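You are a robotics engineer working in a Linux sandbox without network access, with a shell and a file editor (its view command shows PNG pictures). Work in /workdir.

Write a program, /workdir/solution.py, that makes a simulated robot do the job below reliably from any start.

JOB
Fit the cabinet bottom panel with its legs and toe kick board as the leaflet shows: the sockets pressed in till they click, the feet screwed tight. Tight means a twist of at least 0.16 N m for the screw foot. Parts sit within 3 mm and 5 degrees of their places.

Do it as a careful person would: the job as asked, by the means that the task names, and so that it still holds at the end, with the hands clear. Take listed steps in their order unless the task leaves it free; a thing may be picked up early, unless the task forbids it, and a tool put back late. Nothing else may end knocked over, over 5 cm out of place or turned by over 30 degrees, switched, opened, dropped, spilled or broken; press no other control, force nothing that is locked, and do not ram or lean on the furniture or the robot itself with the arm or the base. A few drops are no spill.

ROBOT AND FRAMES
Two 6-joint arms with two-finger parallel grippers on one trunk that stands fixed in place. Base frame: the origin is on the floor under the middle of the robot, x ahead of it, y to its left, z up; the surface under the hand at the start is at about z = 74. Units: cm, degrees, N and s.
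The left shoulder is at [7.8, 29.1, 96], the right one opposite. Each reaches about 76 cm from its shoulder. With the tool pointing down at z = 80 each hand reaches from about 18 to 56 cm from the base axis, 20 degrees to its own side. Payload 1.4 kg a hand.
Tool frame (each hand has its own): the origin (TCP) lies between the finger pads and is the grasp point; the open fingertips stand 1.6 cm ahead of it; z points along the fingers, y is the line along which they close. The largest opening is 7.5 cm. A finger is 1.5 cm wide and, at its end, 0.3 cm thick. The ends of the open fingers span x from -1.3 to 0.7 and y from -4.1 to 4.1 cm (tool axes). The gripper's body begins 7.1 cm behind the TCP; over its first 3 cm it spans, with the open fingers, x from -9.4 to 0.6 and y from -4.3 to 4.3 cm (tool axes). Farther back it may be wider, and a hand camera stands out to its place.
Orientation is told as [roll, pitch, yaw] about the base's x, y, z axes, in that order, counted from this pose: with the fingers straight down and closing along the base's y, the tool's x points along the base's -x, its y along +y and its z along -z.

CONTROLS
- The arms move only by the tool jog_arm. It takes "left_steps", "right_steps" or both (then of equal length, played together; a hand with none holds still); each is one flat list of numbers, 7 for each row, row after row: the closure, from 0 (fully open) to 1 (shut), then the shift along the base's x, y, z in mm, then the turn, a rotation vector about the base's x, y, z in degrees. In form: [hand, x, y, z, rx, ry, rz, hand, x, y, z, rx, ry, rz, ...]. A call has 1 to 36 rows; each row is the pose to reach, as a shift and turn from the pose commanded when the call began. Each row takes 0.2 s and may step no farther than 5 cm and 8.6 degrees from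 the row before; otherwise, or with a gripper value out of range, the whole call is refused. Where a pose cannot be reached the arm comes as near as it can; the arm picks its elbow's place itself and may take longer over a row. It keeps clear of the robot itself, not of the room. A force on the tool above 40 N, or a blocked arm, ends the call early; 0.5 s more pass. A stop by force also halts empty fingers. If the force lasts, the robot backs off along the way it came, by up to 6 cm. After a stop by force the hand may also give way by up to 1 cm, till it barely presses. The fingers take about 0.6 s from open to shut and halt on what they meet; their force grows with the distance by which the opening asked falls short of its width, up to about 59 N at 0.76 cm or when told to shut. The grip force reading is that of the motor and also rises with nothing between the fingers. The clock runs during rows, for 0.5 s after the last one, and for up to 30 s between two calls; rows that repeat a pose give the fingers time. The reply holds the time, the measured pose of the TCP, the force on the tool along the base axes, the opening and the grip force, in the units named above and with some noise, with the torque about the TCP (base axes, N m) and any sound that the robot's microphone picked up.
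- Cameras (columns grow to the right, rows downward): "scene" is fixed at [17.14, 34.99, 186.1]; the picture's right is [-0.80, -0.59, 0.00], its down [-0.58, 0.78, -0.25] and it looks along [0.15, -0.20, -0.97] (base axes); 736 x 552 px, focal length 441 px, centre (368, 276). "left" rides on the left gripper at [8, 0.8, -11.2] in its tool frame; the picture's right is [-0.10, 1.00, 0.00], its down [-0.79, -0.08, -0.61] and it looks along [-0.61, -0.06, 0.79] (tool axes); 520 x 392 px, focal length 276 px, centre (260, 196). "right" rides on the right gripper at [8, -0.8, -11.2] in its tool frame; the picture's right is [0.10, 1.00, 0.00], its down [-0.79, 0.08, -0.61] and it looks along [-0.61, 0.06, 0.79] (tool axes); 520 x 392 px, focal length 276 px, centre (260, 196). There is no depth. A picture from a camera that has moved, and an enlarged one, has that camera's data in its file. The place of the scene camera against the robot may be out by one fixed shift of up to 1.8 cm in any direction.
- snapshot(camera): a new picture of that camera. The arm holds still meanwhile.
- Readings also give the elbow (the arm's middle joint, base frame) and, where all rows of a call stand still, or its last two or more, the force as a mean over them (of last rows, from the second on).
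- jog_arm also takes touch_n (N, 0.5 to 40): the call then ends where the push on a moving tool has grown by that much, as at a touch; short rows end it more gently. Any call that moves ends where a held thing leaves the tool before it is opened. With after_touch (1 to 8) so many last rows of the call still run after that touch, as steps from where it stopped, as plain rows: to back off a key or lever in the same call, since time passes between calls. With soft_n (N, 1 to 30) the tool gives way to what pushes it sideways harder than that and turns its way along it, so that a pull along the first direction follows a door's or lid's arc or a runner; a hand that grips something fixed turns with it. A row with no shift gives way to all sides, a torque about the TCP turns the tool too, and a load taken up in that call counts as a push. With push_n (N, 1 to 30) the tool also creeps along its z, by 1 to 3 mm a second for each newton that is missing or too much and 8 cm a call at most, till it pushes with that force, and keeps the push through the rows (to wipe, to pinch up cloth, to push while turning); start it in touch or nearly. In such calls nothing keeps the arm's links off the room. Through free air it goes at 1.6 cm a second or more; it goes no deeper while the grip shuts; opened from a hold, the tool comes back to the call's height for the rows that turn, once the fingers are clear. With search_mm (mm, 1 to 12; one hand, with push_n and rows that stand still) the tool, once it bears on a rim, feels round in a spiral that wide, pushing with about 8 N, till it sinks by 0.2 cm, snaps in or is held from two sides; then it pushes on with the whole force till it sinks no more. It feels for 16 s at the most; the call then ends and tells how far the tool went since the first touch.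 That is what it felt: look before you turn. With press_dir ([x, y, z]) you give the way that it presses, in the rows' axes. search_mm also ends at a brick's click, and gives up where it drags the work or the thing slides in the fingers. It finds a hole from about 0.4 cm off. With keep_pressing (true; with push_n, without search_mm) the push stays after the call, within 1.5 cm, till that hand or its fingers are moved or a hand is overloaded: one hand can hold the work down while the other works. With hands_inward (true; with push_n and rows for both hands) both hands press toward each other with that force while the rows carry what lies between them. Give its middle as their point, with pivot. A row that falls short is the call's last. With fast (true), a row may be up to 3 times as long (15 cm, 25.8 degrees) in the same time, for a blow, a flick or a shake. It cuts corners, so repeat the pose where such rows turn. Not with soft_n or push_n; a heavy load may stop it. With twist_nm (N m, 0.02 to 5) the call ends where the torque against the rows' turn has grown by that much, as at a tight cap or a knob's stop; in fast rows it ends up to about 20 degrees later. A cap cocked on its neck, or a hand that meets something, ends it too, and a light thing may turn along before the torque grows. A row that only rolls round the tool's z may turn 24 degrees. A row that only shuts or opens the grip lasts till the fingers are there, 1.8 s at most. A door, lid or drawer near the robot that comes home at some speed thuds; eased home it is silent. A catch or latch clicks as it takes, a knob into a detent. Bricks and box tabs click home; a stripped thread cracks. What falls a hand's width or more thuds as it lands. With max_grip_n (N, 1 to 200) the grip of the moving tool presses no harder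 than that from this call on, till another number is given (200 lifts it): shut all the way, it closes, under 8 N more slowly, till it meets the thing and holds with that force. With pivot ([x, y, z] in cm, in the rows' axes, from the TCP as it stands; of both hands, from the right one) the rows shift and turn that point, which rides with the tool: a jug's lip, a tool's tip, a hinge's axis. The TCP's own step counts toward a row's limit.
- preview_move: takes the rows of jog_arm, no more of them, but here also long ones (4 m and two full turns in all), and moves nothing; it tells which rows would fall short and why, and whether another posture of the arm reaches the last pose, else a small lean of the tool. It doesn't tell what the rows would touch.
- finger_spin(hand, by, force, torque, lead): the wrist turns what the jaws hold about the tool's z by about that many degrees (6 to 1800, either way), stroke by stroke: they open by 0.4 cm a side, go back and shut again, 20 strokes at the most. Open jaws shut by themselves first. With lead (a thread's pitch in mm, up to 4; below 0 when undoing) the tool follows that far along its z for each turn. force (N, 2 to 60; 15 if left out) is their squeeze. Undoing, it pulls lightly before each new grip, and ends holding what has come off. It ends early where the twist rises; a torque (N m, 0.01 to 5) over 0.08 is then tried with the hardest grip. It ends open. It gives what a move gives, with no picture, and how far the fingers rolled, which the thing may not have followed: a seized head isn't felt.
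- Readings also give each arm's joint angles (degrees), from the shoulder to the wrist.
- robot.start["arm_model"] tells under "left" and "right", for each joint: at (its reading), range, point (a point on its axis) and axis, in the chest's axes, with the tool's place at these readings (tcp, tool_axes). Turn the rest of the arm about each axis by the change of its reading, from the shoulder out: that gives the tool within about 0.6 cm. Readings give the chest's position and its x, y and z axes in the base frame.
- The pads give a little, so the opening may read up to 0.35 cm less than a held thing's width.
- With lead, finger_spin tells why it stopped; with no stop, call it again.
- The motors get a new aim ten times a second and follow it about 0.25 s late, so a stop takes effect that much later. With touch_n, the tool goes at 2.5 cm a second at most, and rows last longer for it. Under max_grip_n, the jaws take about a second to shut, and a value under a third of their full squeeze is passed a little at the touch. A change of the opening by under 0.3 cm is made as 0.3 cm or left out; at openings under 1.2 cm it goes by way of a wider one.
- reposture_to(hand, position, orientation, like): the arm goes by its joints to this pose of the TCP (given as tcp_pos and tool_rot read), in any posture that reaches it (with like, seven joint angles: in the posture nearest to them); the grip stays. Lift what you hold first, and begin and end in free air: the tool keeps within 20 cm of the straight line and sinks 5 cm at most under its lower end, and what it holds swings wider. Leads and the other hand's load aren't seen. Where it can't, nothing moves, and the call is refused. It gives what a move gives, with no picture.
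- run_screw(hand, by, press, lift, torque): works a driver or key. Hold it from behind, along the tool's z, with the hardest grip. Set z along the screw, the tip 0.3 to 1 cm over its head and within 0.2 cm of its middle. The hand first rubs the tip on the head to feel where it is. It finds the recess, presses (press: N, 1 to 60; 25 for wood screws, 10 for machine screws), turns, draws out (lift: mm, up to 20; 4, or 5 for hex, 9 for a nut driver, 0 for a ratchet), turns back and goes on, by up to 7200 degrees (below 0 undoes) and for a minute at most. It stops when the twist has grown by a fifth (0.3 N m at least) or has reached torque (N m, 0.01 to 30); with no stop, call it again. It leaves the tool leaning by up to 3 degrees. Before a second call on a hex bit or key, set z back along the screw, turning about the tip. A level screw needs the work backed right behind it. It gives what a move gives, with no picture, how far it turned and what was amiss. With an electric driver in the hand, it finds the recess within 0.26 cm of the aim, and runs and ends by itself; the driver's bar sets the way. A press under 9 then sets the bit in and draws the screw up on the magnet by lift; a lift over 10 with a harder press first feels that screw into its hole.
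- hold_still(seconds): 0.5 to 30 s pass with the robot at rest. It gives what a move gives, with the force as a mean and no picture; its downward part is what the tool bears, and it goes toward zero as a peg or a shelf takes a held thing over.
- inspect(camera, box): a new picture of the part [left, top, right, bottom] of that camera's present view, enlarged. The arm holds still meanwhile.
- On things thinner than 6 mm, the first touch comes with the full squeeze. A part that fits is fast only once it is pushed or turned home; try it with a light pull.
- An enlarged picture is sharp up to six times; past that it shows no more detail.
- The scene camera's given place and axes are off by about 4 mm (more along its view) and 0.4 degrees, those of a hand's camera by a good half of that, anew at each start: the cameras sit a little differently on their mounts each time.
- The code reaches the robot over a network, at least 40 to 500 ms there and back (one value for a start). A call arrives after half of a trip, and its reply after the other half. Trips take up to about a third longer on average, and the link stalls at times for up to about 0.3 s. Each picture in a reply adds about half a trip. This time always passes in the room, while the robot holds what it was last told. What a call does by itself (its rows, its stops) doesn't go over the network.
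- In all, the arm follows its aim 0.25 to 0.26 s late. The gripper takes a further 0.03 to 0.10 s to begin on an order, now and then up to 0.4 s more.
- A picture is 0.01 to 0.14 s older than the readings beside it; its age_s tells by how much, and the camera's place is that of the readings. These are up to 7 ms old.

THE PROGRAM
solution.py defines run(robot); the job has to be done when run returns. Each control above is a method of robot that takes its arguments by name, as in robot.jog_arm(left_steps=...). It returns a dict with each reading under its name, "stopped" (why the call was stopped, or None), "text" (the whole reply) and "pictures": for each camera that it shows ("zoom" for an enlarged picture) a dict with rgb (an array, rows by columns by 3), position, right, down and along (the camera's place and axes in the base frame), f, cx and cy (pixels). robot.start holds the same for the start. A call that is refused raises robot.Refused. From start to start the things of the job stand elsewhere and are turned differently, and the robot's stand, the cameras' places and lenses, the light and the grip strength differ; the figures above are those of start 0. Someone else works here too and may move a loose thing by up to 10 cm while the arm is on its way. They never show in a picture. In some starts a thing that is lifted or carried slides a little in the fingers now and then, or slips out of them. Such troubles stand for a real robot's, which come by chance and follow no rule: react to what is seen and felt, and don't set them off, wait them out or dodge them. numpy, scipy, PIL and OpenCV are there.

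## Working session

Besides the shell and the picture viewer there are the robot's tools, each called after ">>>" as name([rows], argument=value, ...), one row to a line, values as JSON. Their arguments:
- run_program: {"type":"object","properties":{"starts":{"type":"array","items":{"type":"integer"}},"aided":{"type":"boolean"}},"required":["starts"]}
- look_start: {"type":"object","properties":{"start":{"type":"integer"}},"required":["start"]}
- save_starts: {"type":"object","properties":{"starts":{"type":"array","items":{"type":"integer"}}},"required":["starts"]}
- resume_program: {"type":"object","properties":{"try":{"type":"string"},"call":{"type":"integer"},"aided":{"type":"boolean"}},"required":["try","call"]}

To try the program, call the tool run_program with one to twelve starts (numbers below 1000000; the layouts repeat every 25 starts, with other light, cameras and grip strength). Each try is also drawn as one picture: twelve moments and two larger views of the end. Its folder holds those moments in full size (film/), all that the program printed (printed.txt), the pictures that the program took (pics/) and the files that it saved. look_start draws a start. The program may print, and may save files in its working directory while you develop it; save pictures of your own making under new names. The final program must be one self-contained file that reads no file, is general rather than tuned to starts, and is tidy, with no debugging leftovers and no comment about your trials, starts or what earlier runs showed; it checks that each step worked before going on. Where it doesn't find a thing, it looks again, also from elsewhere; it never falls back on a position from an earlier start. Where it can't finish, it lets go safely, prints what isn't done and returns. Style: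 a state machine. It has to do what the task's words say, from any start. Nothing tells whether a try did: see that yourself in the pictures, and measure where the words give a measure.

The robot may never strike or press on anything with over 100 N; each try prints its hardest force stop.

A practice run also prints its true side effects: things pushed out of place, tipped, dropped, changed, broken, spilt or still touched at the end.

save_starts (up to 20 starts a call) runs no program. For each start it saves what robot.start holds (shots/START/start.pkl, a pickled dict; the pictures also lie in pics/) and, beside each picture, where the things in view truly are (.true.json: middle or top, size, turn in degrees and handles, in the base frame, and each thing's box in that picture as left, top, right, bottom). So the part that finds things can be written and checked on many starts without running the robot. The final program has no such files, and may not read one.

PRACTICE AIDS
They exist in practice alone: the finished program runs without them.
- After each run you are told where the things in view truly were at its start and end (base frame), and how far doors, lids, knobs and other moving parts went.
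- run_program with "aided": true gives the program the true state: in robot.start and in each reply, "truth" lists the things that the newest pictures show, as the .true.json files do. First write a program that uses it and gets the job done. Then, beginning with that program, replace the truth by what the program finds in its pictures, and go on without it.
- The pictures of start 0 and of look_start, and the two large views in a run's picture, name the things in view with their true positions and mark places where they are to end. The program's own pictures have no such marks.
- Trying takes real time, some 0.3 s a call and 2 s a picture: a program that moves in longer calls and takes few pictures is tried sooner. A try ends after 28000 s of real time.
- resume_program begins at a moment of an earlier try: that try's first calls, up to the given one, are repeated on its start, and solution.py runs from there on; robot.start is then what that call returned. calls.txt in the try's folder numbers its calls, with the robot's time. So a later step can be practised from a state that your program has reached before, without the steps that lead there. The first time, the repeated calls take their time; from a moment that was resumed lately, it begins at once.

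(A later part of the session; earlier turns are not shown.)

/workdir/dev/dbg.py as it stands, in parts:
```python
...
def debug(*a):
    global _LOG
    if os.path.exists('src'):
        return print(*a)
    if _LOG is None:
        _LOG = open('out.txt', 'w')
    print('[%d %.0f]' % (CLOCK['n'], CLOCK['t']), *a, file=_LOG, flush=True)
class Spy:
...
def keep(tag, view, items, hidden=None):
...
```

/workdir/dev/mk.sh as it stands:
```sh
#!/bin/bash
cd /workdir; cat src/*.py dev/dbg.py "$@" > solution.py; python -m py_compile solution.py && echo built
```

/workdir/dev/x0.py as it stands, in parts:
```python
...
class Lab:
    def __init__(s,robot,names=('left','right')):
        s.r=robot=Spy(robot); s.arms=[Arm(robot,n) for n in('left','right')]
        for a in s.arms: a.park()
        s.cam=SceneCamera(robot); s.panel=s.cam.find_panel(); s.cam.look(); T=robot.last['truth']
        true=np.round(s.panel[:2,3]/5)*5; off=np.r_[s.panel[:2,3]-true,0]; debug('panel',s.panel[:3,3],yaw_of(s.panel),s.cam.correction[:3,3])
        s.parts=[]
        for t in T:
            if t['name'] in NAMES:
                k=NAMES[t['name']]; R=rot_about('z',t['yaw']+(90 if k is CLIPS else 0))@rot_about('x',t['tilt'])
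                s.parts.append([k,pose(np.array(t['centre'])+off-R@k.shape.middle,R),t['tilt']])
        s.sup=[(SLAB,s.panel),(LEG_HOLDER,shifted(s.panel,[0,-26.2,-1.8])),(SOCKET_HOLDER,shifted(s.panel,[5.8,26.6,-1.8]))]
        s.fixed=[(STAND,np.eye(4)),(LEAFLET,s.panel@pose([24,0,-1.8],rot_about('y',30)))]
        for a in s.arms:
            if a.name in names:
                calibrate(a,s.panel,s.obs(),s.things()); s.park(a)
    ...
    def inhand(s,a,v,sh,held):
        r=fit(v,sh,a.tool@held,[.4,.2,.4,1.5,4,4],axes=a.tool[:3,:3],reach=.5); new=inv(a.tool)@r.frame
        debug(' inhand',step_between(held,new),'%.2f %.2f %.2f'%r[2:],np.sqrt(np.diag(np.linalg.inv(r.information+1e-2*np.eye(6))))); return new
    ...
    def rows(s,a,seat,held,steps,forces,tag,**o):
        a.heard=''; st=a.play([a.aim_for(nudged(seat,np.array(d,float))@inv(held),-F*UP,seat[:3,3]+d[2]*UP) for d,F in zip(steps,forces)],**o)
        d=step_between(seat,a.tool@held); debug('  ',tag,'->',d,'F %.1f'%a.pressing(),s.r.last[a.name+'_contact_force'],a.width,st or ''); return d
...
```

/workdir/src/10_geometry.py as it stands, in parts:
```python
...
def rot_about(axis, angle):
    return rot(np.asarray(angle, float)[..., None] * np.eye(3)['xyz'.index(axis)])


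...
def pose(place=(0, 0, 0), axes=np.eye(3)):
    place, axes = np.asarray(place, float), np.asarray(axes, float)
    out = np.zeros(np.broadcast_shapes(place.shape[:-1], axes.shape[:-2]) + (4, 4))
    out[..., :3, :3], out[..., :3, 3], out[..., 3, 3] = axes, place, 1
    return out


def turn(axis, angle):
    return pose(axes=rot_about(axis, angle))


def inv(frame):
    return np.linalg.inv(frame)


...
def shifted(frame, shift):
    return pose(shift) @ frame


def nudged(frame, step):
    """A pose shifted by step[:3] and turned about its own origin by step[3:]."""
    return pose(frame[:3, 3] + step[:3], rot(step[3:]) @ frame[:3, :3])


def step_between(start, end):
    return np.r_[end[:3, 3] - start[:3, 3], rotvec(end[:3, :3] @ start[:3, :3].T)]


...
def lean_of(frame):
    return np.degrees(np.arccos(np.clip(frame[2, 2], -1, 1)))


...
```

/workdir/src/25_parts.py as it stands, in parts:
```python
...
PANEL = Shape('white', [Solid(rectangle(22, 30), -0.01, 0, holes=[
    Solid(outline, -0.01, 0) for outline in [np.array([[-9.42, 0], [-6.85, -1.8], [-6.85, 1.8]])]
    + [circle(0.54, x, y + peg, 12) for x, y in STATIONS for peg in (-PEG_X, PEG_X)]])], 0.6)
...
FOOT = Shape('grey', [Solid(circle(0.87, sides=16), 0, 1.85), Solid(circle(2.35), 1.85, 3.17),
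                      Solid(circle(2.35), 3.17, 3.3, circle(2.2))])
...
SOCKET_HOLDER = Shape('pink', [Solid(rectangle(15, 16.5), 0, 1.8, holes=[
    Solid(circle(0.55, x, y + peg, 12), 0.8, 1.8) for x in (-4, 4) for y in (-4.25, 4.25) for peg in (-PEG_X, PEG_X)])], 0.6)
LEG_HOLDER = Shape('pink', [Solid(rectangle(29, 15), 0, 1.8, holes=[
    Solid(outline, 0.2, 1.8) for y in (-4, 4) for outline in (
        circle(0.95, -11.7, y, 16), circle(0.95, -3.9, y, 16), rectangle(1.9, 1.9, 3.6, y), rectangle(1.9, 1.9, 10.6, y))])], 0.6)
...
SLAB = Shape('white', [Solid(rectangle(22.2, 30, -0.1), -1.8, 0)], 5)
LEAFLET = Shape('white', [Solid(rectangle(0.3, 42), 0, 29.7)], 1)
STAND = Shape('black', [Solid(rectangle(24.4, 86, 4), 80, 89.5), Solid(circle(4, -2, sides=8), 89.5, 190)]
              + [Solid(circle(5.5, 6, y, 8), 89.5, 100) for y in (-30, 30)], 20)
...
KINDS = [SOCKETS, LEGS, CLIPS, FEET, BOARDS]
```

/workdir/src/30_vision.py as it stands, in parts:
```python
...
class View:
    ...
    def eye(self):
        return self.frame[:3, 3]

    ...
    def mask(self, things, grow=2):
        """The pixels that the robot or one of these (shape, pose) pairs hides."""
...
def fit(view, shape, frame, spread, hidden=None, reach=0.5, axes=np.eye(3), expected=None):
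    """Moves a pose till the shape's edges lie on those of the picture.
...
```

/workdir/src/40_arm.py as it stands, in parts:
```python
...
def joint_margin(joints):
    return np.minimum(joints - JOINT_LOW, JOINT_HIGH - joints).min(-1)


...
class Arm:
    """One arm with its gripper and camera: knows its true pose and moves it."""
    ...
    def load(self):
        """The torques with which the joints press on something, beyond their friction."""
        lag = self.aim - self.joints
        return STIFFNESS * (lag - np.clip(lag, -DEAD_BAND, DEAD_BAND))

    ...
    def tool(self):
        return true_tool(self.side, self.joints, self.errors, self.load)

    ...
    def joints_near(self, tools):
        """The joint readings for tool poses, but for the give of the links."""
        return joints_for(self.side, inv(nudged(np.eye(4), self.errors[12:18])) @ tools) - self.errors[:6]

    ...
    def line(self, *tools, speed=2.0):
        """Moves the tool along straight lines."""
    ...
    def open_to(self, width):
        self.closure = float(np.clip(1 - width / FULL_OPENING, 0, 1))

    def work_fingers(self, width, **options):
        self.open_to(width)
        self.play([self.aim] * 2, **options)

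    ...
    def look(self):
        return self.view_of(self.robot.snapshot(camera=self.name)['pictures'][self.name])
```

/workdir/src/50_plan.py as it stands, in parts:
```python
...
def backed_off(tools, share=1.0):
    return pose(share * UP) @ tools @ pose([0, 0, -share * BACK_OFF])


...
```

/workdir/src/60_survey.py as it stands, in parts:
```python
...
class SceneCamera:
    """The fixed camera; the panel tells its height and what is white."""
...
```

View /workdir/runs/015_start1/film.png

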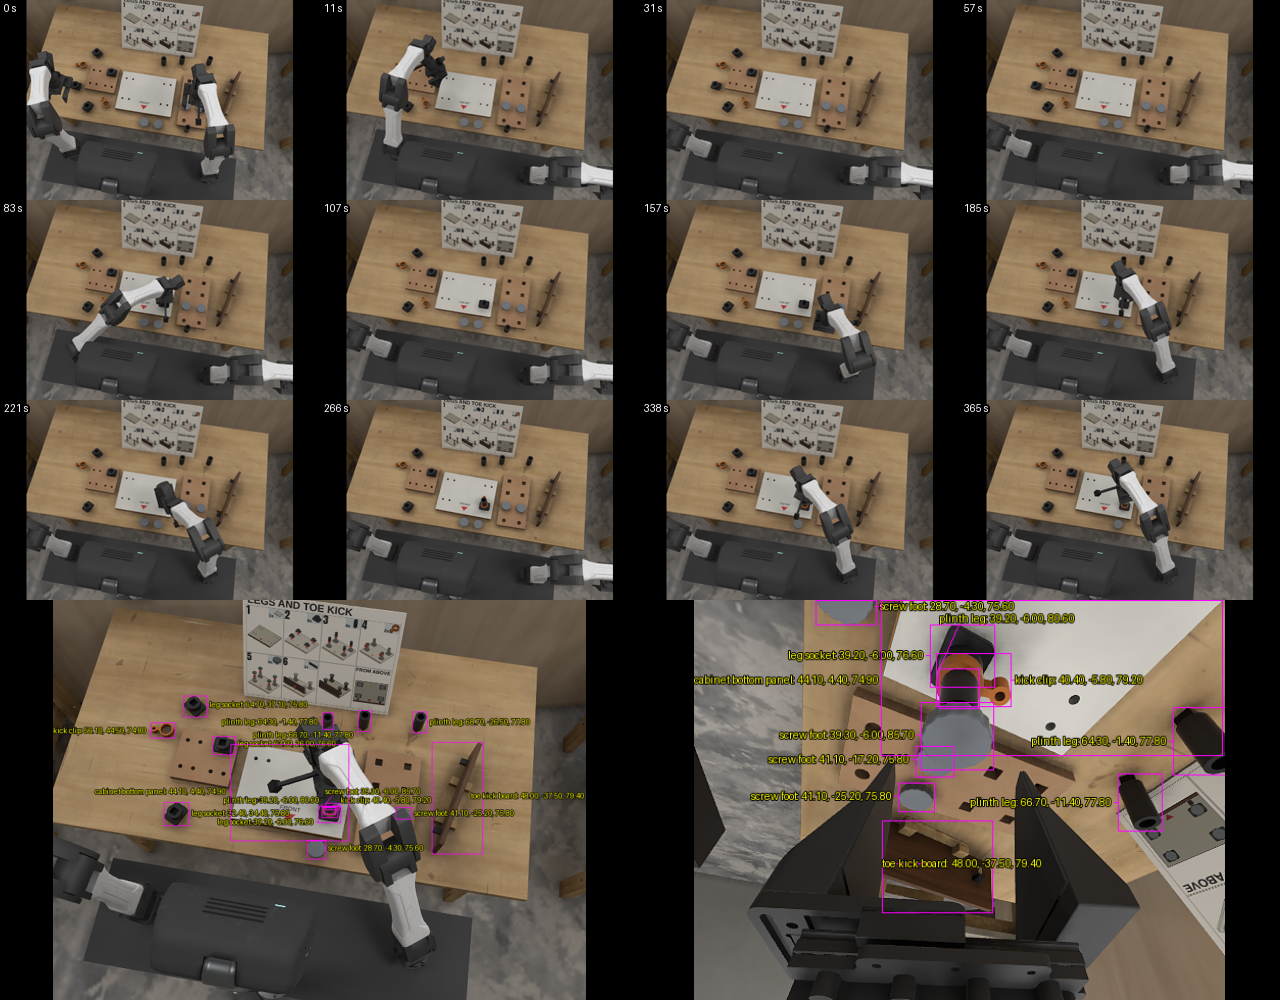

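```bash
cd /workdir; ls runs/015_start1/*.jpg runs/015_start0/*.jpg | xargs -n1 basename | tr '\n' ' '; cat tmp/mont.py;  grep -v ' cal ' runs/015_start3/out.txt | grep -v '^ \[' | grep -v errors| sed 's/\[0\.0[0-9] 0\.0.*\]$//; s/np.float64//g' | grep -E 'pick|seek|push|turn|tq|truth|width'| cut -c1-150
```

```text
k0033_pick.jpg k0035_pick.jpg k0040_align.jpg k0042_align.jpg k0045_in.jpg k0056_pick.jpg k0061_align.jpg k0063_align.jpg k0066_in.jpg k0076_pick.jpg k0078_pick.jpg k0083_align.jpg k0085_align.jpg k0088_in.jpg k0091_align.jpg k0093_align.jpg k0096_in.jpg k0099_align.jpg k0101_align.jpg k0104_in.jpg k0107_align.jpg k0109_align.jpg k0112_in.jpg k0115_align.jpg k0117_align.jpg k0120_in.jpg k0123_align.jpg k0125_align.jpg k0128_in.jpg k0140_pick.jpg k0142_pick.jpg k0147_align.jpg k0149_align.jpg k0152_in.jpg k0155_align.jpg k0157_align.jpg k0160_in.jpg k0033_pick.jpg k0035_pick.jpg k0040_align.jpg k0042_align.jpg k0045_in.jpg k0055_pick.jpg k0057_pick.jpg k0062_align.jpg k0064_align.jpg k0067_in.jpg k0077_pick.jpg k0080_pick.jpg k0085_align.jpg k0087_align.jpg k0090_in.jpg k0093_align.jpg k0095_align.jpg k0098_in.jpg k0101_align.jpg k0103_align.jpg k0106_in.jpg k0118_pick.jpg k0120_pick.jpg k0125_align.jpg k0127_align.jpg k0130_in.jpg k0133_align.jpg k0135_align.jpg k0138_in.jpg import sys,cv2,numpy as np
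def mont(files,out,cols=2,scale=1.0,labels=None):
    ims=[cv2.imread(f) if isinstance(f,str) else f for f in files]
    ims=[cv2.resize(i,None,fx=scale,fy=scale,interpolation=cv2.INTER_AREA if scale<1 else cv2.INTER_CUBIC) for i in ims]
    h=max(i.shape[0] for i in ims);w=max(i.shape[1] for i in ims)
    rows=(len(ims)+cols-1)//cols
    M=np.zeros((rows*h,cols*w,3),np.uint8)
    for k,i in enumerate(ims):
        i=i.copy()
        l=labels[k] if labels else (files[k][-30:] if isinstance(files[k],str) else str(k))
        cv2.putText(i,l,(3,14),0,0.45,(0,255,255),1)
        M[k//cols*h:k//cols*h+i.shape[0],k%cols*w:k%cols*w+i.shape[1]]=i
    cv2.imwrite(out,M)
if __name__=='__main__':
    mont(sys.argv[4:],sys.argv[1],int(sys.argv[2]),float(sys.argv[3]))
[33 77] pick socket left cost 0.22 [ 0.2  -0.03  0.12  0.16  0.12 -0.62] 0.99 1.00 0.94
[35 83] pick socket left cost 0.23 [ 0.01  0.22  0.01  0.38 -0.14  0.01] 1.00 1.00 0.90
[37 87]  width 3.81 [ 0.22  0.02  0.11  0.31 -0.39 -0.11]
[43 102]    seek (0, 0) r0.5 F3 w1.0 -> [-0.   -0.08  0.75 -0.42  0.11 -0.19] F 2.3 [2.0, -1.7, 2.0] 3.81 
[44 104]   push  0.45 11 -> [ 0.07 -0.16  0.66 -0.39 -0.13 -0.35] F 11.3 [2.6, -3.6, 10.8] 3.81
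[46 106]   push  0.66 18 -> [ 0.05 -0.2   0.3   0.05  0.03 -0.27] F 16.0 [-0.1, 0.7, 14.1] 3.81
[47 108]   push unload 0.00 0 -> [ 0.05 -0.07  0.01 -0.21 -0.32 -0.27] F -0.0 [2.7, -3.6, -1.3] 3.81
[51 118] truth [([47.1, 36.1, 76.6], -88.0, 0), ([57.9, 45.3, 75.8], -100.0, 0), ([40.2, -5.5, 76.6], 90.0, 0), ([65.7, 39.0, 75.8], -70.0, 0)]
[53 154] pick leg right cost 0.53 [-0.14  0.23 -0.06  0.22 -0.16 -0.99] 0.94 1.00 0.92
[55 168]  width 2.86 [-0.01  0.01  0.04  0.03 -0.1   0.09]
[61 182]    seek (0, 0) r0.5 F3 w1.0 -> [-0.03 -0.33  1.48 -1.04 -0.17 -0.15] F 1.6 [0.3, 2.1, 3.3] 2.86 
[62 183]   push  1.18 3 -> [ 0.02 -0.37  1.49 -0.4  -0.35 -0.27] F 3.1 [2.4, 1.4, 6.6] 2.86
[64 186]   push out 3.10 0 -> [-0.12 -0.09  2.85 -0.3   0.22  0.03] F -0.0 [5.0, 3.7, -0.7] 2.86
[69 197]    seek (0, 0) r0.5 F3 w1.0 -> [ 0.03 -0.06  0.53 -0.44 -0.06 -0.19] F -0.3 [2.1, 2.1, -1.0] 2.86 
[70 199]   push  0.60 3 -> [ 0.04 -0.05  0.04 -0.28 -0.37 -0.17] F 0.7 [-0.2, 0.7, 1.8] 2.86
[72 201]   push  0.00 3 -> [ 0.03 -0.05  0.03 -0.28 -0.36 -0.17] F 2.7 [0.9, 1.2, 4.6] 2.86
[73 203]   push  0.00 6 -> [ 0.06 -0.04  0.02 -0.17 -0.14 -0.17] F 4.9 [0.8, 1.2, 8.9] 2.86
[74 205]   push  0.00 10 -> [ 0.06 -0.01  0.03 -0.05 -0.21 -0.06] F 9.5 [1.3, 1.5, 11.6] 2.86
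[75 207]   push unload 0.03 0 -> [-0.02 -0.02  0.05 -0.1  -0.12 -0.04] F -0.0 [-1.7, -1.0, -0.7] 2.86
[79 215] truth [([61.3, -6.7, 77.8], -5.0, 0), ([40.2, -5.5, 80.6], 0.0, 0), ([48.1, -32.6, 75.9], 42.0, 79), ([62.2, -33.4, 75.5], 38.0, 90)]
[81 223] pick clip left cost 4.37 [-0.44  2.34 -0.03  0.16  0.    2.95] 0.63 1.00 0.54
[83 225] pick clip left cost 4.37 [ 0.02  0.1  -0.02  0.09  0.02  1.91] 0.57 1.00 0.53
[85 230]  width 3.86 [-0.05 -0.07 -0.02 -0.24 -0.14  0.18]
[91 244]    seek (0, 0) r0.5 F3 w1.0 -> [-0.11  0.03  5.76 -0.11  0.31 -0.18] F 2.1 [-1.4, 2.5, 1.7] 3.79 
[92 246]   push  5.46 3 -> [-0.09  0.02  5.81 -0.16  0.09 -0.18] F 3.3 [0.3, -1.8, 5.7] 3.79
[94 249]   push out 7.50 0 -> [-0.12  0.08  7.24  0.25  0.38  0.09] F -0.0 [0.5, -1.1, -1.1] 3.79
[99 260]    seek (0, 0) r0.5 F3 w1.0 -> [-0.14  0.1   5.85 -0.64  0.2  -0.11] F 3.8 [-3.7, 5.7, 1.9] 3.79 
[100 262]   push  5.55 3 -> [-0.11  0.01  5.88 -0.65 -0.22 -0.  ] F 3.9 [-0.4, -1.1, 4.7] 3.79
[102 264]   push out 7.50 0 -> [-0.09  0.23  6.92  0.7   0.42  0.14] F -0.9 [0.1, -1.2, -1.2] 3.79
[107 275]    seek (0.2, 0) r0.5 F3 w1.0 -> [-0.03  0.06  5.82 -0.14  0.68 -0.28] F 2.6 [-1.5, 1.8, 1.7] 3.79 
[108 277]   push  5.52 3 -> [ 0.1  -0.03  5.83 -0.35 -0.18 -0.03] F 2.9 [0.6, -0.9, 4.3] 3.79
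[110 280]   push out 7.50 0 -> [-0.03  0.3   7.02  0.7   0.58  0.17] F -0.8 [3.3, -4.6, -1.7] 3.79
[115 290]    seek (0, -0.2) r0.5 F3 w1.0 -> [-0.15 -0.16  5.85 -0.36  0.21 -0.2 ] F 3.1 [-1.8, 1.0, 1.1] 3.79 
[116 292]   push  5.55 3 -> [-0.15 -0.18  5.84 -0.3  -0.11 -0.24] F 3.7 [0.9, -0.4, 5.0] 3.79
[118 296]   push out 7.50 0 -> [-0.2   0.09  7.03  0.32  0.48 -0.04] F -0.1 [-0.3, -0.5, -1.4] 3.79
[123 306]    seek (-0.2, 0) r0.5 F3 w1.0 -> [-0.37  0.07  5.79 -0.36  0.38 -0.23] F 3.0 [-1.6, 2.5, 1.9] 3.79 
[124 308]   push  5.49 3 -> [-0.38 -0.03  5.85 -0.32 -0.16 -0.16] F 3.5 [1.6, -3.7, 4.4] 3.79
[126 311]   push out 7.50 0 -> [-0.19  0.22  6.92  0.41  0.65  0.1 ] F -0.3 [0.7, -1.4, -0.4] 3.79
[131 322]    seek (0, 0.2) r0.5 F3 w1.0 -> [-0.19  0.26  5.85 -0.24  0.49 -0.24] F 2.9 [-1.2, 1.5, 2.8] 3.79 
[132 323]   push  5.55 3 -> [-0.07  0.1   5.88 -0.58 -0.23 -0.23] F 3.3 [2.6, -3.0, 4.8] 3.79
[134 326]   push out 7.50 0 -> [-0.15  0.31  6.93  0.69  0.41  0.18] F -0.3 [0.3, 0.8, -3.3] 3.79
[135 328]   push  4.00 2 -> [ 0.63 -0.21  5.84 -0.76 -2.22  0.28] F 5.5 [-1.8, 3.0, 6.4] 3.79
[136 330]   push  2.00 2 -> [ 1.42 -0.38  5.47 -0.46 -3.48  0.25] F 11.3 [-5.1, 3.9, 12.3] 3.79
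[137 332]   push  0.00 2 -> [ 2.01 -0.72  5.48 -0.02 -4.3  -0.37] F 17.9 [-10.7, 7.4, 18.4] 3.78
[138 334]   push  0.00 2 -> [ 2.41 -0.88  5.39  0.71 -4.39 -0.28] F 17.6 [-9.7, 5.9, 16.9] 3.78
[139 336]   push unload 5.39 0 -> [ 0.54  0.3   5.03  0.89 -0.98  0.75] F -1.7 [1.4, -0.9, -2.6] 3.78
[143 345] truth [([36.5, 40.2, 74.8], -39.0, 0), ([41.6, -5.6, 79.3], 87.0, 2)]
[145 381] pick foot right cost 1.02 [-0.15  0.15  0.02  0.19  0.69 -3.07] 0.81 1.00 0.91
[147 401] pick foot right cost 1.02 [-0.09 -0.07  0.22 -0.25 -0.11  1.21] 0.73 1.00 0.92
[149 406]  width 4.64 [-0.08 -0.01 -0.1   0.2   0.05 -0.14]
[155 422]    seek (0, 0) r0.5 F3 w1.0 -> [ 0.02 -0.16  1.96 -0.56  0.04  0.06] F 1.9 [1.4, 0.6, 4.5] 4.64 
[156 424]   push  1.66 3 -> [ 0.05 -0.19  1.96 -0.21 -0.09  0.01] F 2.7 [-0.4, 0.0, 4.9] 4.64
[158 426]   push out 3.35 0 -> [-0.12 -0.15  2.8  -0.43  0.82  0.12] F -1.7 [-0.2, 0.3, -1.8] 4.64
[163 437]    seek (0, 0) r0.5 F3 w1.0 -> [ 0.05 -0.    1.52 -0.71 -0.21 -0.02] F 0.2 [1.2, 1.6, 2.5] 4.64 
[164 438]   push  1.22 3 -> [ 0.03  0.02  1.49 -0.54 -0.26  0.01] F 2.6 [1.5, 1.4, 6.0] 4.64
[166 441]   push  1.49 5 -> [ 0.02 -0.01  1.48 -0.33 -0.2  -0.13] F 4.1 [-1.3, -0.2, 5.5] 4.64
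[167 443]   push  1.48 8 -> [-0.05  0.05  1.45 -0.22 -0.18  0.09] F 7.2 [-2.4, -2.7, 7.7] 4.64
[168 445]    turn -> [ -0.04  -0.02   1.43  -0.14   0.07 -24.58] F 2.8 [-1.9, -1.8, 2.1] 4.64 
[168 445]    tq [0.05, -0.04, 0.09] [36.54 26.86 96.28 38.64 94.03 22.81] [0.08 1.07 0.87 0.72 0.15 0.43]
[169 447]    turn -> [ -0.07  -0.05   1.41   0.19   0.26 -49.38] F 3.5 [1.2, 0.8, 6.0] 4.64 
[169 447]    tq [-0.02, 0.02, 0.1] [37.02 28.16 94.1  43.19 99.39 47.82] [0.18 1.3  0.5  0.93 0.41 0.65]
[170 449]    turn -> [ -0.16  -0.06   1.4   -0.     0.28 -74.69] F 3.4 [-2.6, -1.9, 3.2] 4.64 
[170 449]    tq [0.09, -0.01, 0.09] [ 37.54  30.7   89.95  51.04 103.    74.  ] [0.05 1.27 0.55 0.46 0.17 0.31]
[171 451]    turn -> [ -0.18  -0.09   1.44   0.25   0.23 -99.39] F 4.1 [0.7, -0.4, 4.2] 4.64 
[171 451]    tq [-0.03, -0.05, 0.08] [ 37.63  33.43  85.53  59.39 103.59  99.67] [0.12 1.53 0.19 0.57 0.05 0.7 ]
[174 454] truth [([29.5, -5.7, 75.6], -96.0, 0), ([40.0, -5.7, 85.7], -123.0, 1), ([41.1, -17.2, 75.8], -90.0, 0), ([41.1, -25.2, 75.8], -90.0, 0)]
```

```bash
cd /workdir; r=runs/015_start1; python tmp/mont.py tmp/a.jpg 3 0.6 $r/k0077_pick.jpg $r/k0080_pick.jpg $r/k0087_align.jpg $r/k0090_in.jpg $r/k0106_in.jpg $r/k0064_align.jpg $r/k0067_in.jpg $r/k0127_align.jpg $r/k0138_in.jpg
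```

```text
(no output)
```

View /workdir/tmp/a.jpg

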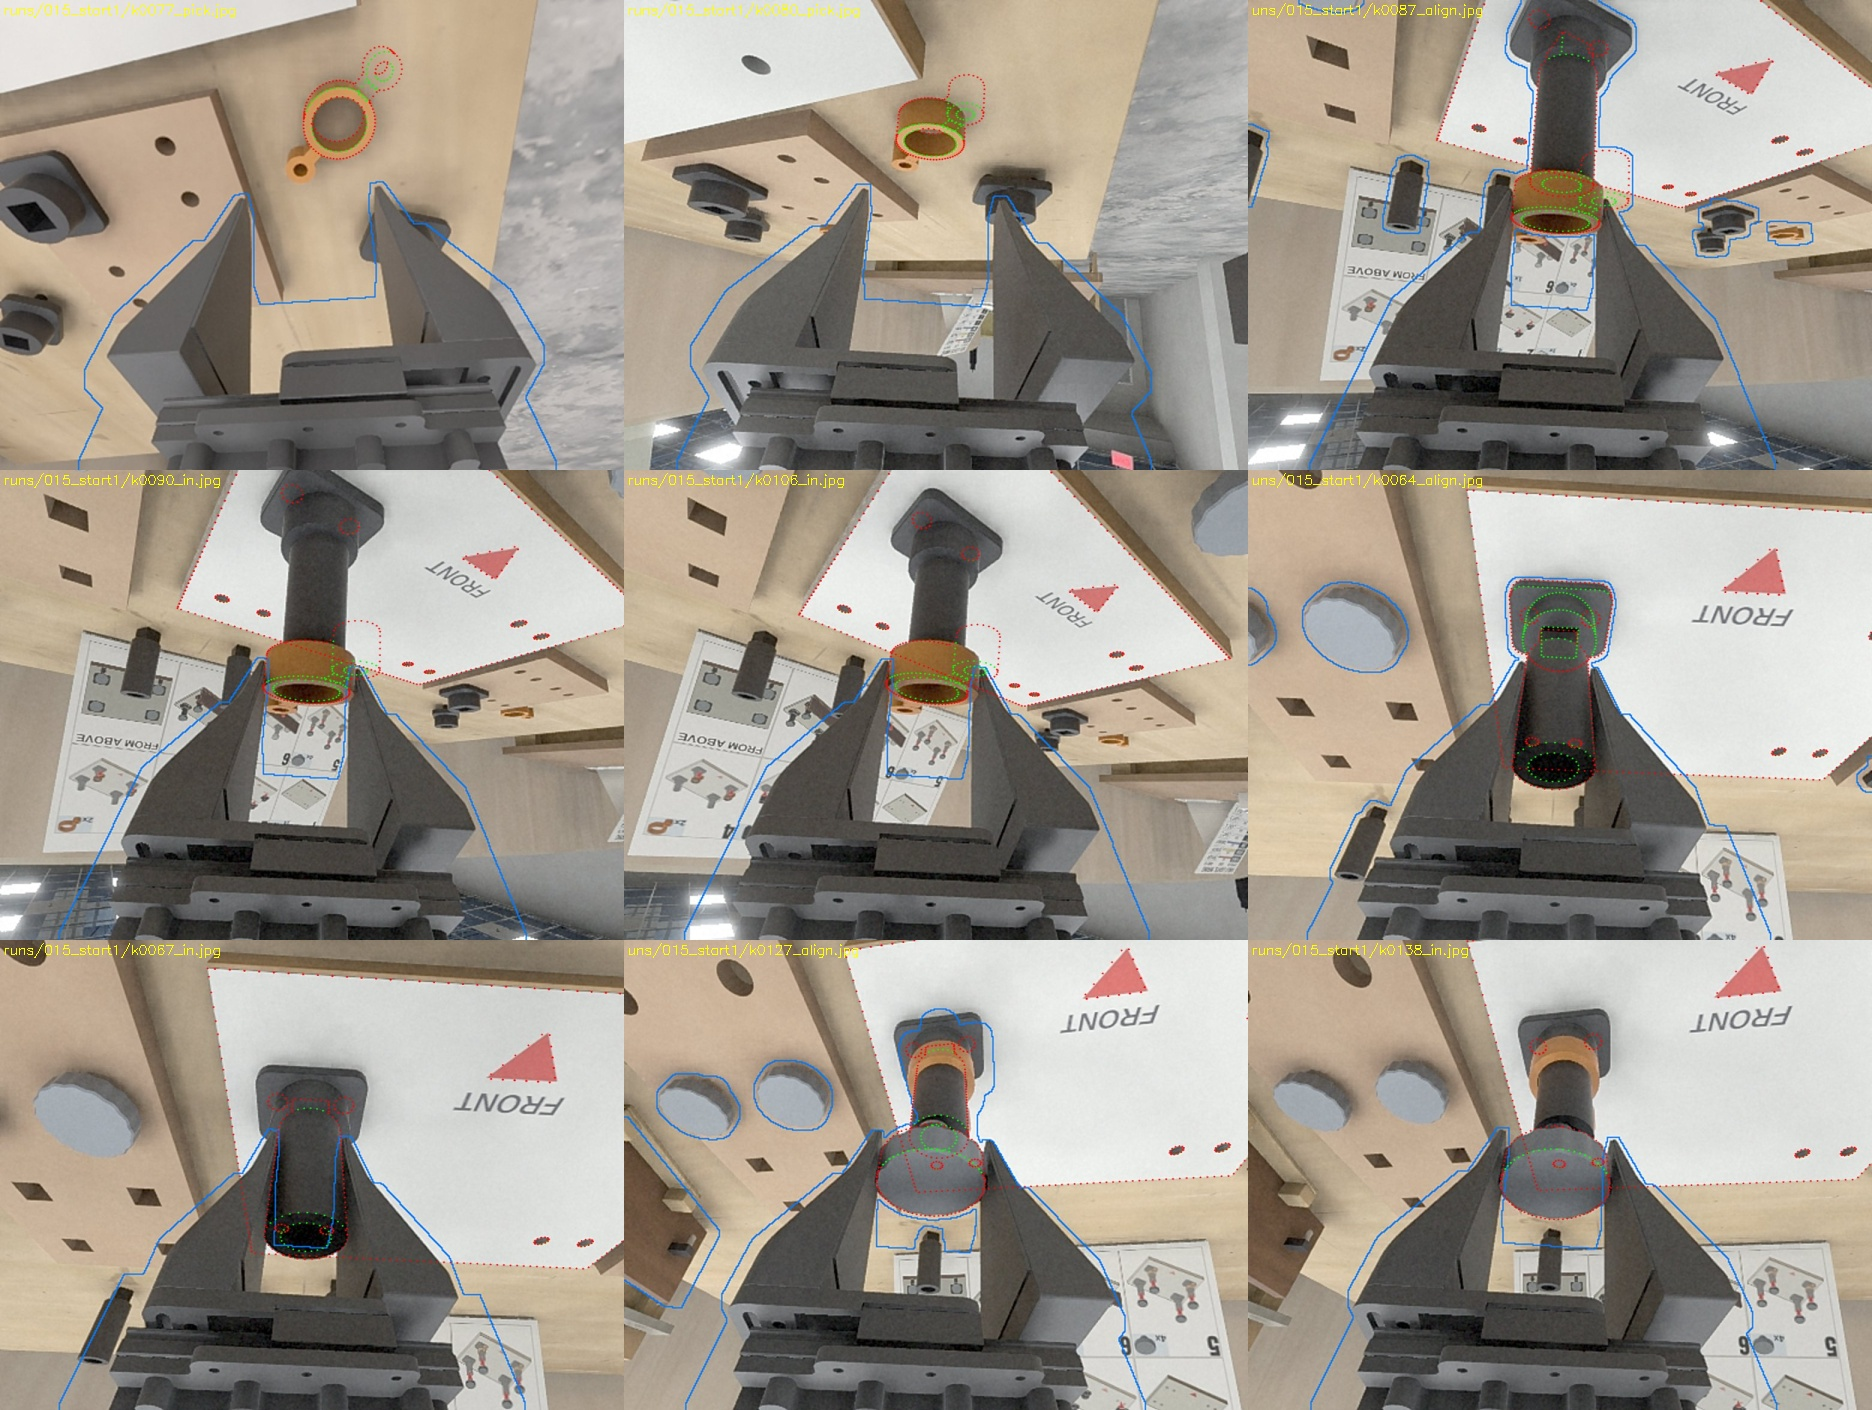

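```bash
cd /workdir; ls runs/015_start3/*.pkl; sed -n 163,170p runs/015_start3/calls.txt; sed -i "s/t\['yaw'\]+(90 if k is CLIPS else 0)/t['yaw']-(90 if k is CLIPS else 0)/" dev/x0.py
cat > dev/x3.py <<'E'
def revive(robot,f):
    s=Lab.__new__(Lab); s.r=robot=Spy(robot); s.arms=[Arm(robot,n) for n in('left','right')]
    L=pickle.load(open(f,'rb')); s.panel=L[0]
    for b,v in zip(s.arms,L[1]): b.errors,b.mount,b.white,b.aim,b.closure=v
    s.parts=[[{k.name:k for k in KINDS}[n],T,t] for n,T,t in L[2]]
    s.sup=[(SLAB,s.panel),(LEG_HOLDER,shifted(s.panel,[0,-26.2,-1.8])),(SOCKET_HOLDER,shifted(s.panel,[5.8,26.6,-1.8]))]
    s.fixed=[(STAND,np.eye(4)),(LEAFLET,s.panel@pose([24,0,-1.8],rot_about('y',30)))]
    s.cam=SceneCamera(robot)
    return s,L[3:]
def run(robot):
    import glob
    s,(seat,held,d,nm)=revive(robot,glob.glob('/workdir/runs/015_start3/s*_lab.pkl')[0]); a=s.arms[nm=='right']
    ang=np.arange(-150,151,5); ok=np.array([joint_margin(a.joints_near(nudged(seat,np.r_[0,0,1.5,0,0,x])@inv(held))) for x in ang])>8; debug(ang[ok],lean_of(inv(held)@turn('x',180)))
    hi,lo=ang[ok].max(),ang[ok].min(); z=1.45; now=0; total=0
    for i in range(12):
        for part in range(2):
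            to=(now+lo)/2 if part==0 else lo; n=int((now-to)/7)+1
            d=s.rows(a,seat,held,[[0,0,z,0,0,x] for x in np.linspace(now,to,n+1)[1:]],[3]*n,'turn',twist_nm=.25); total+=now-d[5]; now=d[5]
            debug('   total %.0f tq'%total,s.r.last[a.name+'_wrist_torque'],a.aim-a.joints, s.r.last['text'][:200].replace('\n','|') if s.r.last['stopped'] else '')
            if s.r.last['stopped']: break
        stop=s.r.last['stopped']
        v=a.look(); h=s.inhand(a,v,FOOT,held); r=fit(v,PANEL,s.panel,[.3,.3,.3,.5,.5,.5],v.mask([(FOOT,a.tool@h)],3),reach=.8)
        debug('   seen',step_between(r.frame@inv(s.panel)@seat,a.tool@h),[(t['centre'],t['yaw'],t['tilt']) for t in s.r.last['truth'] if t['name']=='screw foot' and t['centre'][2]>80]); keep('in',v,[(FOOT,a.tool@h),(PANEL,r.frame)])
        if stop: break
        z=.5*z+.5*d[2]-.05
        a.open_to(6.0); s.rows(a,seat,held,[[0,0,z,0,0,now]]*2,[0]*2,'open'); n=int((hi-now)/7.5)+1
        s.rows(a,seat,held,[[0,0,z,0,0,x] for x in np.linspace(now,hi,n+1)[1:]],[0]*n,'back'); now=hi; a.work_fingers(0,max_grip_n=25)
    else: return
    for k in range(14):
        d=s.rows(a,seat,held,[[0,0,z,0,0,now-2*k-x] for x in (1,2)],[2]*2,'tighten'); debug('   tq',s.r.last[a.name+'_wrist_torque'],a.aim-a.joints)
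    a.work_fingers(6); a.line(backed_off(a.tool)); a.look(); debug([(t['centre'],t['yaw'],t['tilt']) for t in s.r.last['truth'] if t['name']=='screw foot' and t['centre'][2]>80])
E
dev/mk.sh dev/x0.py dev/x3.py
```

```text
runs/015_start3/s0167_lab.pkl
163 436.8 s jog_arm
164 438.5 s jog_arm
165 438.9 s snapshot
166 440.9 s jog_arm
167 442.7 s jog_arm
168 444.8 s jog_arm
169 446.8 s jog_arm
170 448.7 s jog_arm
built
```

>>> resume_program(try="015_start3", call=167, aided=true)

```text
start 3: the program ran to its end; ended at 674 s after 90 calls; force stops 0; side effects: none; picture: runs/016_start3/film.png
truly, at the start (base frame, cm): plinth leg middle [61.3, -6.7, 77.8], turned -5.0 degrees; plinth leg middle [27.2, -19.5, 77.8], turned 73.0 degrees; plinth leg middle [48.1, -32.6, 75.9], turned 42.0 degrees; plinth leg middle [62.2, -33.4, 75.5], turned 38.0 degrees; kick clip middle [36.5, 40.2, 74.8], turned -39.0 degrees; kick clip middle [34.3, 26.5, 74.8], turned 15.0 degrees; toe kick board middle [45.6, -47.2, 78.8], turned -14.0 degrees; leg socket middle [47.1, 36.1, 76.6], turned -88.0 degrees; screw foot middle [29.5, -5.7, 75.6], turned -96.0 degrees; leg socket middle [57.9, 45.3, 75.8], turned -100.0 degrees; screw foot middle [31.1, -33.1, 75.6], turned -154.0 degrees; leg socket middle [45.5, 47.9, 75.8], turned 100.0 degrees; screw foot middle [41.1, -17.2, 75.8], turned -90.0 degrees; leg socket middle [65.7, 39.0, 75.8], turned -70.0 degrees; screw foot middle [41.1, -25.2, 75.8], turned -90.0 degrees; leg holder middle [45.0, -21.2, 74.9], turned -90.0 degrees
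truly, at the end (base frame, cm): plinth leg middle [61.3, -6.7, 77.8], turned -5.0 degrees; plinth leg middle [39.8, -5.0, 80.6], turned -4.0 degrees; plinth leg middle [48.1, -32.6, 75.9], turned 42.0 degrees; plinth leg middle [62.2, -33.4, 75.5], turned 38.0 degrees; kick clip middle [36.5, 40.2, 74.8], turned -39.0 degrees; kick clip middle [41.0, -5.1, 79.2], turned 82.0 degrees; toe kick board middle [45.6, -47.2, 78.8], turned -14.0 degrees; leg socket middle [47.1, 36.1, 76.6], turned -88.0 degrees; screw foot middle [29.5, -5.7, 75.6], turned -96.0 degrees; leg socket middle [57.9, 45.3, 75.8], turned -100.0 degrees; screw foot middle [39.9, -5.0, 84.5], turned -30.0 degrees; leg socket middle [39.8, -5.0, 76.6], turned 86.0 degrees; screw foot middle [41.1, -17.2, 75.8], turned -90.0 degrees; leg socket middle [65.7, 39.0, 75.8], turned -70.0 degrees; screw foot middle [41.1, -25.2, 75.8], turned -90.0 degrees; cabinet bottom panel middle [45.3, 5.2, 74.9], turned -94.0 degrees
```

```bash
cd /workdir; grep -v inhand runs/016_start3/out.txt | cut -c1-260
```

```text
[0 0] [-105 -100  -95  -90  -85  -80  -75  -70  -65  -60  -55  -50  -45  -40  -35  -30  -25  -20  -15  -10   -5    0    5   10   15   20   25   30   35   40   45   50   55   60   65   70   75   80   85
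   90   95  100  105] 15.798461171515113
[1 445]    turn -> [ -0.05  -0.06   1.45   0.21   0.29 -52.28] F 2.7 [1.6, 2.1, 3.7] 4.64 
[1 445]    total 52 tq [0.04, 0.04, 0.0] [0.2  1.08 0.25 0.7  0.37 0.31] 
[2 448]    turn -> [  -0.13   -0.13    1.46   -0.59    0.1  -104.7 ] F 1.8 [1.0, 1.3, 2.1] 4.64 
[2 448]    total 105 tq [0.05, 0.01, 0.13] [ 0.07  0.79  0.67 -0.51 -0.03  0.38] 
[3 448]    seen [  -0.04   -0.11    1.49   -0.19   -0.83 -104.99] [([40.1, -5.4, 85.7], -129.0, 1)]
[4 450]    open -> [   0.02    0.01    1.39    0.14    0.   -104.64] F -0.0 [3.0, 3.4, 0.3] 6.05 
[6 458]    back -> [ -0.02   0.03   1.46  -0.04  -0.07 104.88] F -0.0 [-5.4, -3.3, -0.1] 6.05 
[8 464]    turn -> [-0.08 -0.1   1.3  -0.17  0.48  0.42] F 1.3 [1.1, 0.5, 4.5] 4.67 
[8 464]    total 209 tq [-0.01, 0.06, 0.08] [0.13 0.6  0.84 0.2  0.44 0.44] 
[9 468]    turn -> [  -0.2     0.09    1.26   -0.24    0.61 -104.57] F 1.9 [-2.1, -1.5, 2.0] 4.67 
[9 468]    total 314 tq [-0.02, -0.02, 0.06] [-0.01  0.85  0.25  0.17  0.4   0.44] 
[10 468]    seen [   0.04   -0.22    1.34    0.79    1.59 -106.28] [([40.2, -5.6, 85.6], 23.0, 1)]
[11 470]    open -> [  -0.07    0.06    1.08    0.12    0.37 -104.59] F -0.1 [-0.7, 1.4, -0.5] 5.97 
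[13 478]    back -> [ -0.09  -0.07   1.36   0.21  -0.51 104.75] F 1.0 [-1.1, -0.7, -0.3] 5.97 
[15 484]    turn -> [-0.06 -0.1   1.23  0.05  0.39  0.46] F 1.8 [3.2, 1.4, 4.7] 4.66 
[15 484]    total 419 tq [-0.06, 0.08, 0.07] [0.22 0.78 0.66 0.39 0.57 0.52] 
[16 488]    turn -> [  -0.13    0.04    1.15   -0.23    0.1  -104.74] F 1.7 [-1.7, -0.9, 1.1] 4.66 
[16 488]    total 524 tq [0.01, 0.01, 0.09] [-0.11  0.77  0.39  0.03 -0.01  0.15] 
[17 488]    seen [  -0.01   -0.11    1.24   -0.36    1.46 -104.12] [([40.2, -5.6, 85.4], 173.0, 0)]
[18 490]    open -> [   0.04    0.04    1.14    0.14   -0.   -104.64] F -0.0 [4.5, 2.7, 0.7] 5.95 
[20 498]    back -> [ -0.05  -0.05   1.19   0.21  -0.27 104.81] F 0.2 [-3.5, -1.7, -0.5] 5.95 
[22 504]    turn -> [-0.13 -0.03  1.12 -0.07  0.16  0.37] F 2.3 [0.0, -1.5, 1.8] 4.67 
[22 504]    total 629 tq [-0.01, 0.02, 0.09] [-0.04  0.92  0.45  0.58  0.29  0.27] 
[23 508]    turn -> [  -0.13    0.11    1.07    0.05    0.27 -104.7 ] F 2.2 [-2.2, -2.5, 2.7] 4.67 
[23 508]    total 734 tq [0.02, 0.03, 0.05] [-0.13  0.96  0.18  0.3   0.13  0.19] 
[24 508]    seen [   0.03   -0.13    1.09    0.14    1.55 -103.95] [([40.2, -5.6, 85.3], -36.0, 0)]
[25 510]    open -> [   0.      0.01    0.94    0.07    0.14 -104.67] F -0.0 [0.4, 0.7, 0.1] 5.95 
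[27 518]    back -> [ -0.    -0.01   1.15   0.09  -0.4  104.88] F 0.3 [2.0, 1.7, 0.6] 5.95 
[29 524]    turn -> [-0.13  0.    1.05  0.02  0.24  0.63] F 2.2 [-3.6, -3.0, 2.9] 4.67 
[29 524]    total 838 tq [0.08, -0.01, 0.13] [-0.02  0.9   0.54  0.49  0.46  0.48] 
[30 528]    turn -> [  -0.11    0.02    0.98    0.03    0.69 -104.51] F 2.6 [-5.2, -4.0, 1.4] 4.67 
[30 528]    total 943 tq [-0.03, 0.0, 0.07] [0.18 1.07 0.01 0.46 0.45 0.68] 
[31 528]    seen [   0.06   -0.2     0.92   -0.22    1.5  -102.84] [([40.2, -5.6, 85.1], 115.0, 0)]
[32 530]    open -> [  -0.11   -0.06    0.84   -0.1     0.07 -104.49] F -0.1 [5.5, 3.3, -0.5] 5.98 
[34 538]    back -> [ -0.01  -0.05   1.04   0.07  -0.18 104.64] F 0.0 [-5.4, -2.7, -0.3] 5.98 
[36 544]    turn -> [-0.04  0.01  0.93  0.32  0.2   0.48] F 2.1 [0.4, -0.3, 3.9] 4.67 
[36 544]    total 1048 tq [0.0, 0.0, 0.12] [0.15 0.9  0.44 0.79 0.66 0.45] 
[37 548]    turn -> [  -0.03   -0.11    0.85   -0.09    0.19 -104.92] F 2.2 [-5.1, -3.6, 2.3] 4.67 
[37 548]    total 1153 tq [-0.06, -0.06, 0.02] [0.17 0.93 0.14 0.27 0.06 0.27] 
[38 548]    seen [   0.09   -0.22    0.79   -0.04    0.91 -106.27] [([40.2, -5.6, 85.0], -94.0, 0)]
[39 551]    open -> [  -0.07   -0.03    0.76    0.06    0.13 -104.87] F -0.1 [0.8, -0.1, 0.7] 5.97 
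[41 558]    back -> [ -0.09   0.01   0.95   0.08   0.05 105.  ] F -0.0 [-4.3, -2.4, -0.1] 5.97 
[43 564]    turn -> [-0.09  0.03  0.79  0.15  0.06  0.52] F 2.3 [-2.0, -2.0, 3.1] 4.66 
[43 564]    total 1258 tq [0.06, -0.04, 0.12] [-0.01  0.94  0.31  0.88  0.44  0.39] 
[44 569]    turn -> [  -0.08    0.02    0.67   -0.17    0.47 -104.53] F 1.7 [-1.7, -1.3, 2.0] 4.66 
[44 569]    total 1363 tq [-0.08, -0.02, 0.06] [0.09 0.79 0.26 0.32 0.28 0.57] 
[45 569]    seen [   0.05   -0.15    0.7    -0.22    1.67 -104.2 ] [([40.2, -5.6, 84.9], 56.0, 0)]
[46 571]    open -> [   0.03    0.01    0.68    0.     -0.08 -104.66] F -0.0 [0.5, 1.1, 0.5] 5.95 
[48 578]    back -> [ -0.01  -0.05   0.71   0.2    0.05 104.9 ] F -0.0 [-5.9, -3.1, -0.9] 5.95 
[50 585]    turn -> [ 0.02 -0.02  0.6   0.38  0.12  0.38] F 2.0 [2.2, 1.4, 3.6] 4.67 
[50 585]    total 1467 tq [-0.03, 0.05, 0.08] [0.25 0.87 0.31 1.04 0.66 0.45] 
[51 589]    turn -> [  -0.13    0.      0.51   -0.12    0.08 -104.61] F 2.0 [-2.4, -2.3, 0.5] 4.67 
[51 589]    total 1572 tq [-0.02, -0.01, 0.09] [-0.09  0.89  0.01  0.42 -0.03  0.31] 
[52 589]    seen [   0.02   -0.11    0.6    -0.12    1.38 -104.39] [([40.2, -5.6, 84.8], -153.0, 0)]
[53 591]    open -> [  -0.03   -0.01    0.48   -0.08    0.06 -104.69] F -0.0 [-0.2, 0.8, -0.1] 5.97 
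[55 598]    back -> [ -0.12   0.02   0.67   0.44  -0.06 104.85] F 0.0 [-3.6, -2.3, -0.1] 5.97 
[57 605]    turn -> [-0.   -0.11  0.49 -0.06  0.18  0.51] F 1.8 [0.6, 1.5, 2.6] 4.67 
[57 605]    total 1677 tq [-0.04, 0.02, 0.09] [0.17 0.78 0.58 0.56 0.39 0.57] 
[58 609]    turn -> [  -0.15    0.02    0.44   -0.23    0.1  -104.74] F 1.9 [-3.8, -3.3, 2.8] 4.67 
[58 609]    total 1782 tq [0.01, 0.08, 0.07] [-0.11  0.84  0.3   0.06 -0.01  0.16] 
[59 609]    seen [  -0.01   -0.09    0.51    0.46    1.52 -104.16] [([40.2, -5.6, 84.7], -2.0, 0)]
[60 611]    open -> [  -0.01   -0.05    0.44   -0.16    0.21 -104.62] F -0.0 [0.0, -0.5, -0.5] 5.97 
[62 618]    back -> [ -0.06   0.09   0.33   0.07  -0.29 104.81] F -0.2 [5.3, 3.8, 0.2] 5.97 
[64 625]    turn -> [-0.01  0.    0.31  0.17  0.21  0.34] F 1.5 [0.5, -0.4, 2.1] 4.66 
[64 625]    total 1887 tq [-0.02, 0.01, 0.06] [0.13 0.71 0.53 0.79 0.51 0.33] 
[65 629]    turn -> [  -0.02   -0.05    0.27    0.02    0.18 -104.68] F 2.1 [-0.5, 0.3, 2.5] 4.66 
[65 629]    total 1992 tq [-0.06, 0.0, 0.07] [0.1  0.92 0.05 0.51 0.03 0.42] 
[66 629]    seen [   0.05   -0.13    0.36   -0.08    1.7  -104.19] [([40.2, -5.6, 84.6], 148.0, 0)]
[67 631]    open -> [  -0.11   -0.06    0.2    -0.21   -0.02 -104.61] F -0.0 [-3.0, -2.6, -1.2] 6.05 
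[69 638]    back -> [  0.03   0.07   0.38  -0.03  -0.52 104.86] F 0.2 [1.5, 0.6, 0.5] 6.05 
[71 645]    turn -> [-0.03  0.06  0.22  0.    0.09  0.59] F 1.5 [5.0, 3.1, 2.4] 4.67 
[71 645]    total 2096 tq [0.02, 0.02, 0.1] [-0.05  0.71  0.65  0.67  0.36  0.45] 
[72 649]    reply jog_arm {'stopped': 'stopped in row 13 (right hand): the torque grew by the amount asked; the commanded pose is now the measured one', 'stopped in row 13 (right hand)': 'the torque grew by the amount asked; the commanded pose is now the measu
[72 649]    turn -> [  0.03   0.05   0.21  -0.03  -0.07 -73.5 ] F -0.5 [1.6, 1.6, 0.5] 4.66 stopped in row 13 (right hand): the torque grew by the amount asked; the commanded pose is now the measured one
[72 649]    total 2170 tq [-0.01, 0.05, 0.15] [-0.19  0.28  0.59  2.95  0.54  0.3 ] time_s: 649.3|left_tcp_pos: [8.76, 54.37, 100.19]|left_tool_rot: [0.1, 0.2, 79.5]|left_contact_force: [0.0, 0.7, -0.6]|left_wrist_torque: [0.01, 0.05, 0.01]|left_grip_width: 5.
[73 649]    seen [  0.14  -0.09   0.23   0.26   0.78 -73.51] [([40.2, -5.5, 84.5], -29.0, 1)]
[74 651]    tighten -> [  0.01   0.02   0.17   0.02  -0.01 -74.26] F 1.0 [-4.9, -4.8, 1.0] 4.66 
[74 651]    tq [-0.11, 0.03, 0.31] [-0.01  0.6   0.01  0.85  0.04  1.16]
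[75 653]    tighten -> [ -0.01   0.12   0.17  -0.08  -0.45 -75.29] F 1.0 [0.9, -0.7, 1.1] 4.66 
[75 653]    tq [-0.08, 0.07, 0.48] [-0.33  0.62 -0.04  1.05 -0.34  1.8 ]
[76 654]    tighten -> [  0.05   0.06   0.16  -0.18  -0.45 -76.75] F 0.9 [-0.7, -2.0, -0.3] 4.67 
[76 654]    tq [-0.05, 0.03, 0.44] [-0.22  0.57  0.02  1.1  -0.34  2.4 ]
[77 656]    tighten -> [ -0.03   0.24   0.2    0.09  -0.67 -78.79] F 1.4 [3.7, 0.4, 1.5] 4.66 
[77 656]    tq [-0.07, 0.13, 0.49] [-0.53  0.73 -0.16  1.28 -0.5   2.06]
[78 657]    tighten -> [  0.     0.18   0.15  -0.12  -0.95 -80.71] F 0.9 [-2.1, -3.0, 1.4] 4.66 
[78 657]    tq [-0.02, 0.02, 0.53] [-0.58  0.58 -0.04  1.17 -0.79  2.09]
[79 658]    tighten -> [  0.06   0.14   0.16  -0.22  -0.92 -81.96] F 0.8 [-1.9, -3.5, 0.4] 4.66 
[79 658]    tq [-0.04, 0.03, 0.58] [-0.49  0.54  0.03  1.25 -0.77  2.89]
[80 660]    tighten -> [  0.1    0.08   0.17  -0.57  -1.16 -83.69] F 0.1 [1.0, -1.3, 1.7] 4.66 
[80 660]    tq [0.0, -0.01, 0.67] [-0.51  0.31  0.43  0.88 -1.03  3.12]
[81 661]    tighten -> [  0.01   0.16   0.17  -0.42  -1.46 -85.3 ] F 0.8 [-1.9, -2.9, 0.3] 4.66 
[81 661]    tq [-0.03, -0.03, 0.73] [-0.77  0.54  0.05  1.18 -1.27  3.21]
[82 662]    tighten -> [ -0.02   0.19   0.18  -0.37  -1.35 -86.75] F 1.0 [-0.3, -1.3, 1.6] 4.67 
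[82 662]    tq [0.0, 0.0, 0.75] [-0.77  0.61 -0.07  1.35 -1.19  3.72]
[83 664]    tighten -> [ -0.08   0.31   0.18  -0.18  -1.34 -89.26] F 1.1 [-1.1, -1.4, 0.6] 4.67 
[83 664]    tq [-0.06, -0.02, 0.72] [-0.93  0.63 -0.09  1.29 -1.2   3.06]
[84 665]    tighten -> [ -0.17   0.41   0.16  -0.28  -1.59 -90.61] F 1.0 [-5.4, -4.6, 0.4] 4.67 
[84 665]    tq [-0.01, 0.01, 0.8] [-1.2   0.6  -0.09  1.31 -1.43  3.38]
[85 667]    tighten -> [ -0.23   0.52   0.17  -0.33  -1.53 -92.85] F 0.6 [-3.0, -2.0, 1.1] 4.67 
[85 667]    tq [-0.13, -0.01, 0.63] [-1.34  0.46  0.19  1.   -1.4   3.  ]
[86 668]    tighten -> [ -0.26   0.58   0.17  -0.34  -1.48 -95.42] F 0.2 [-1.3, -1.0, 0.3] 4.67 
[86 668]    tq [-0.1, 0.01, 0.66] [-1.41  0.32  0.44  0.66 -1.37  2.38]
[87 669]    tighten -> [ -0.23   0.57   0.21  -0.28  -1.52 -97.3 ] F 0.3 [0.0, 0.0, 0.8] 4.67 
[87 669]    tq [-0.06, 0.0, 0.64] [-1.38  0.35  0.46  0.66 -1.41  2.51]
[90 673] [([39.8, -5.0, 84.5], -30.0, 1)]
```

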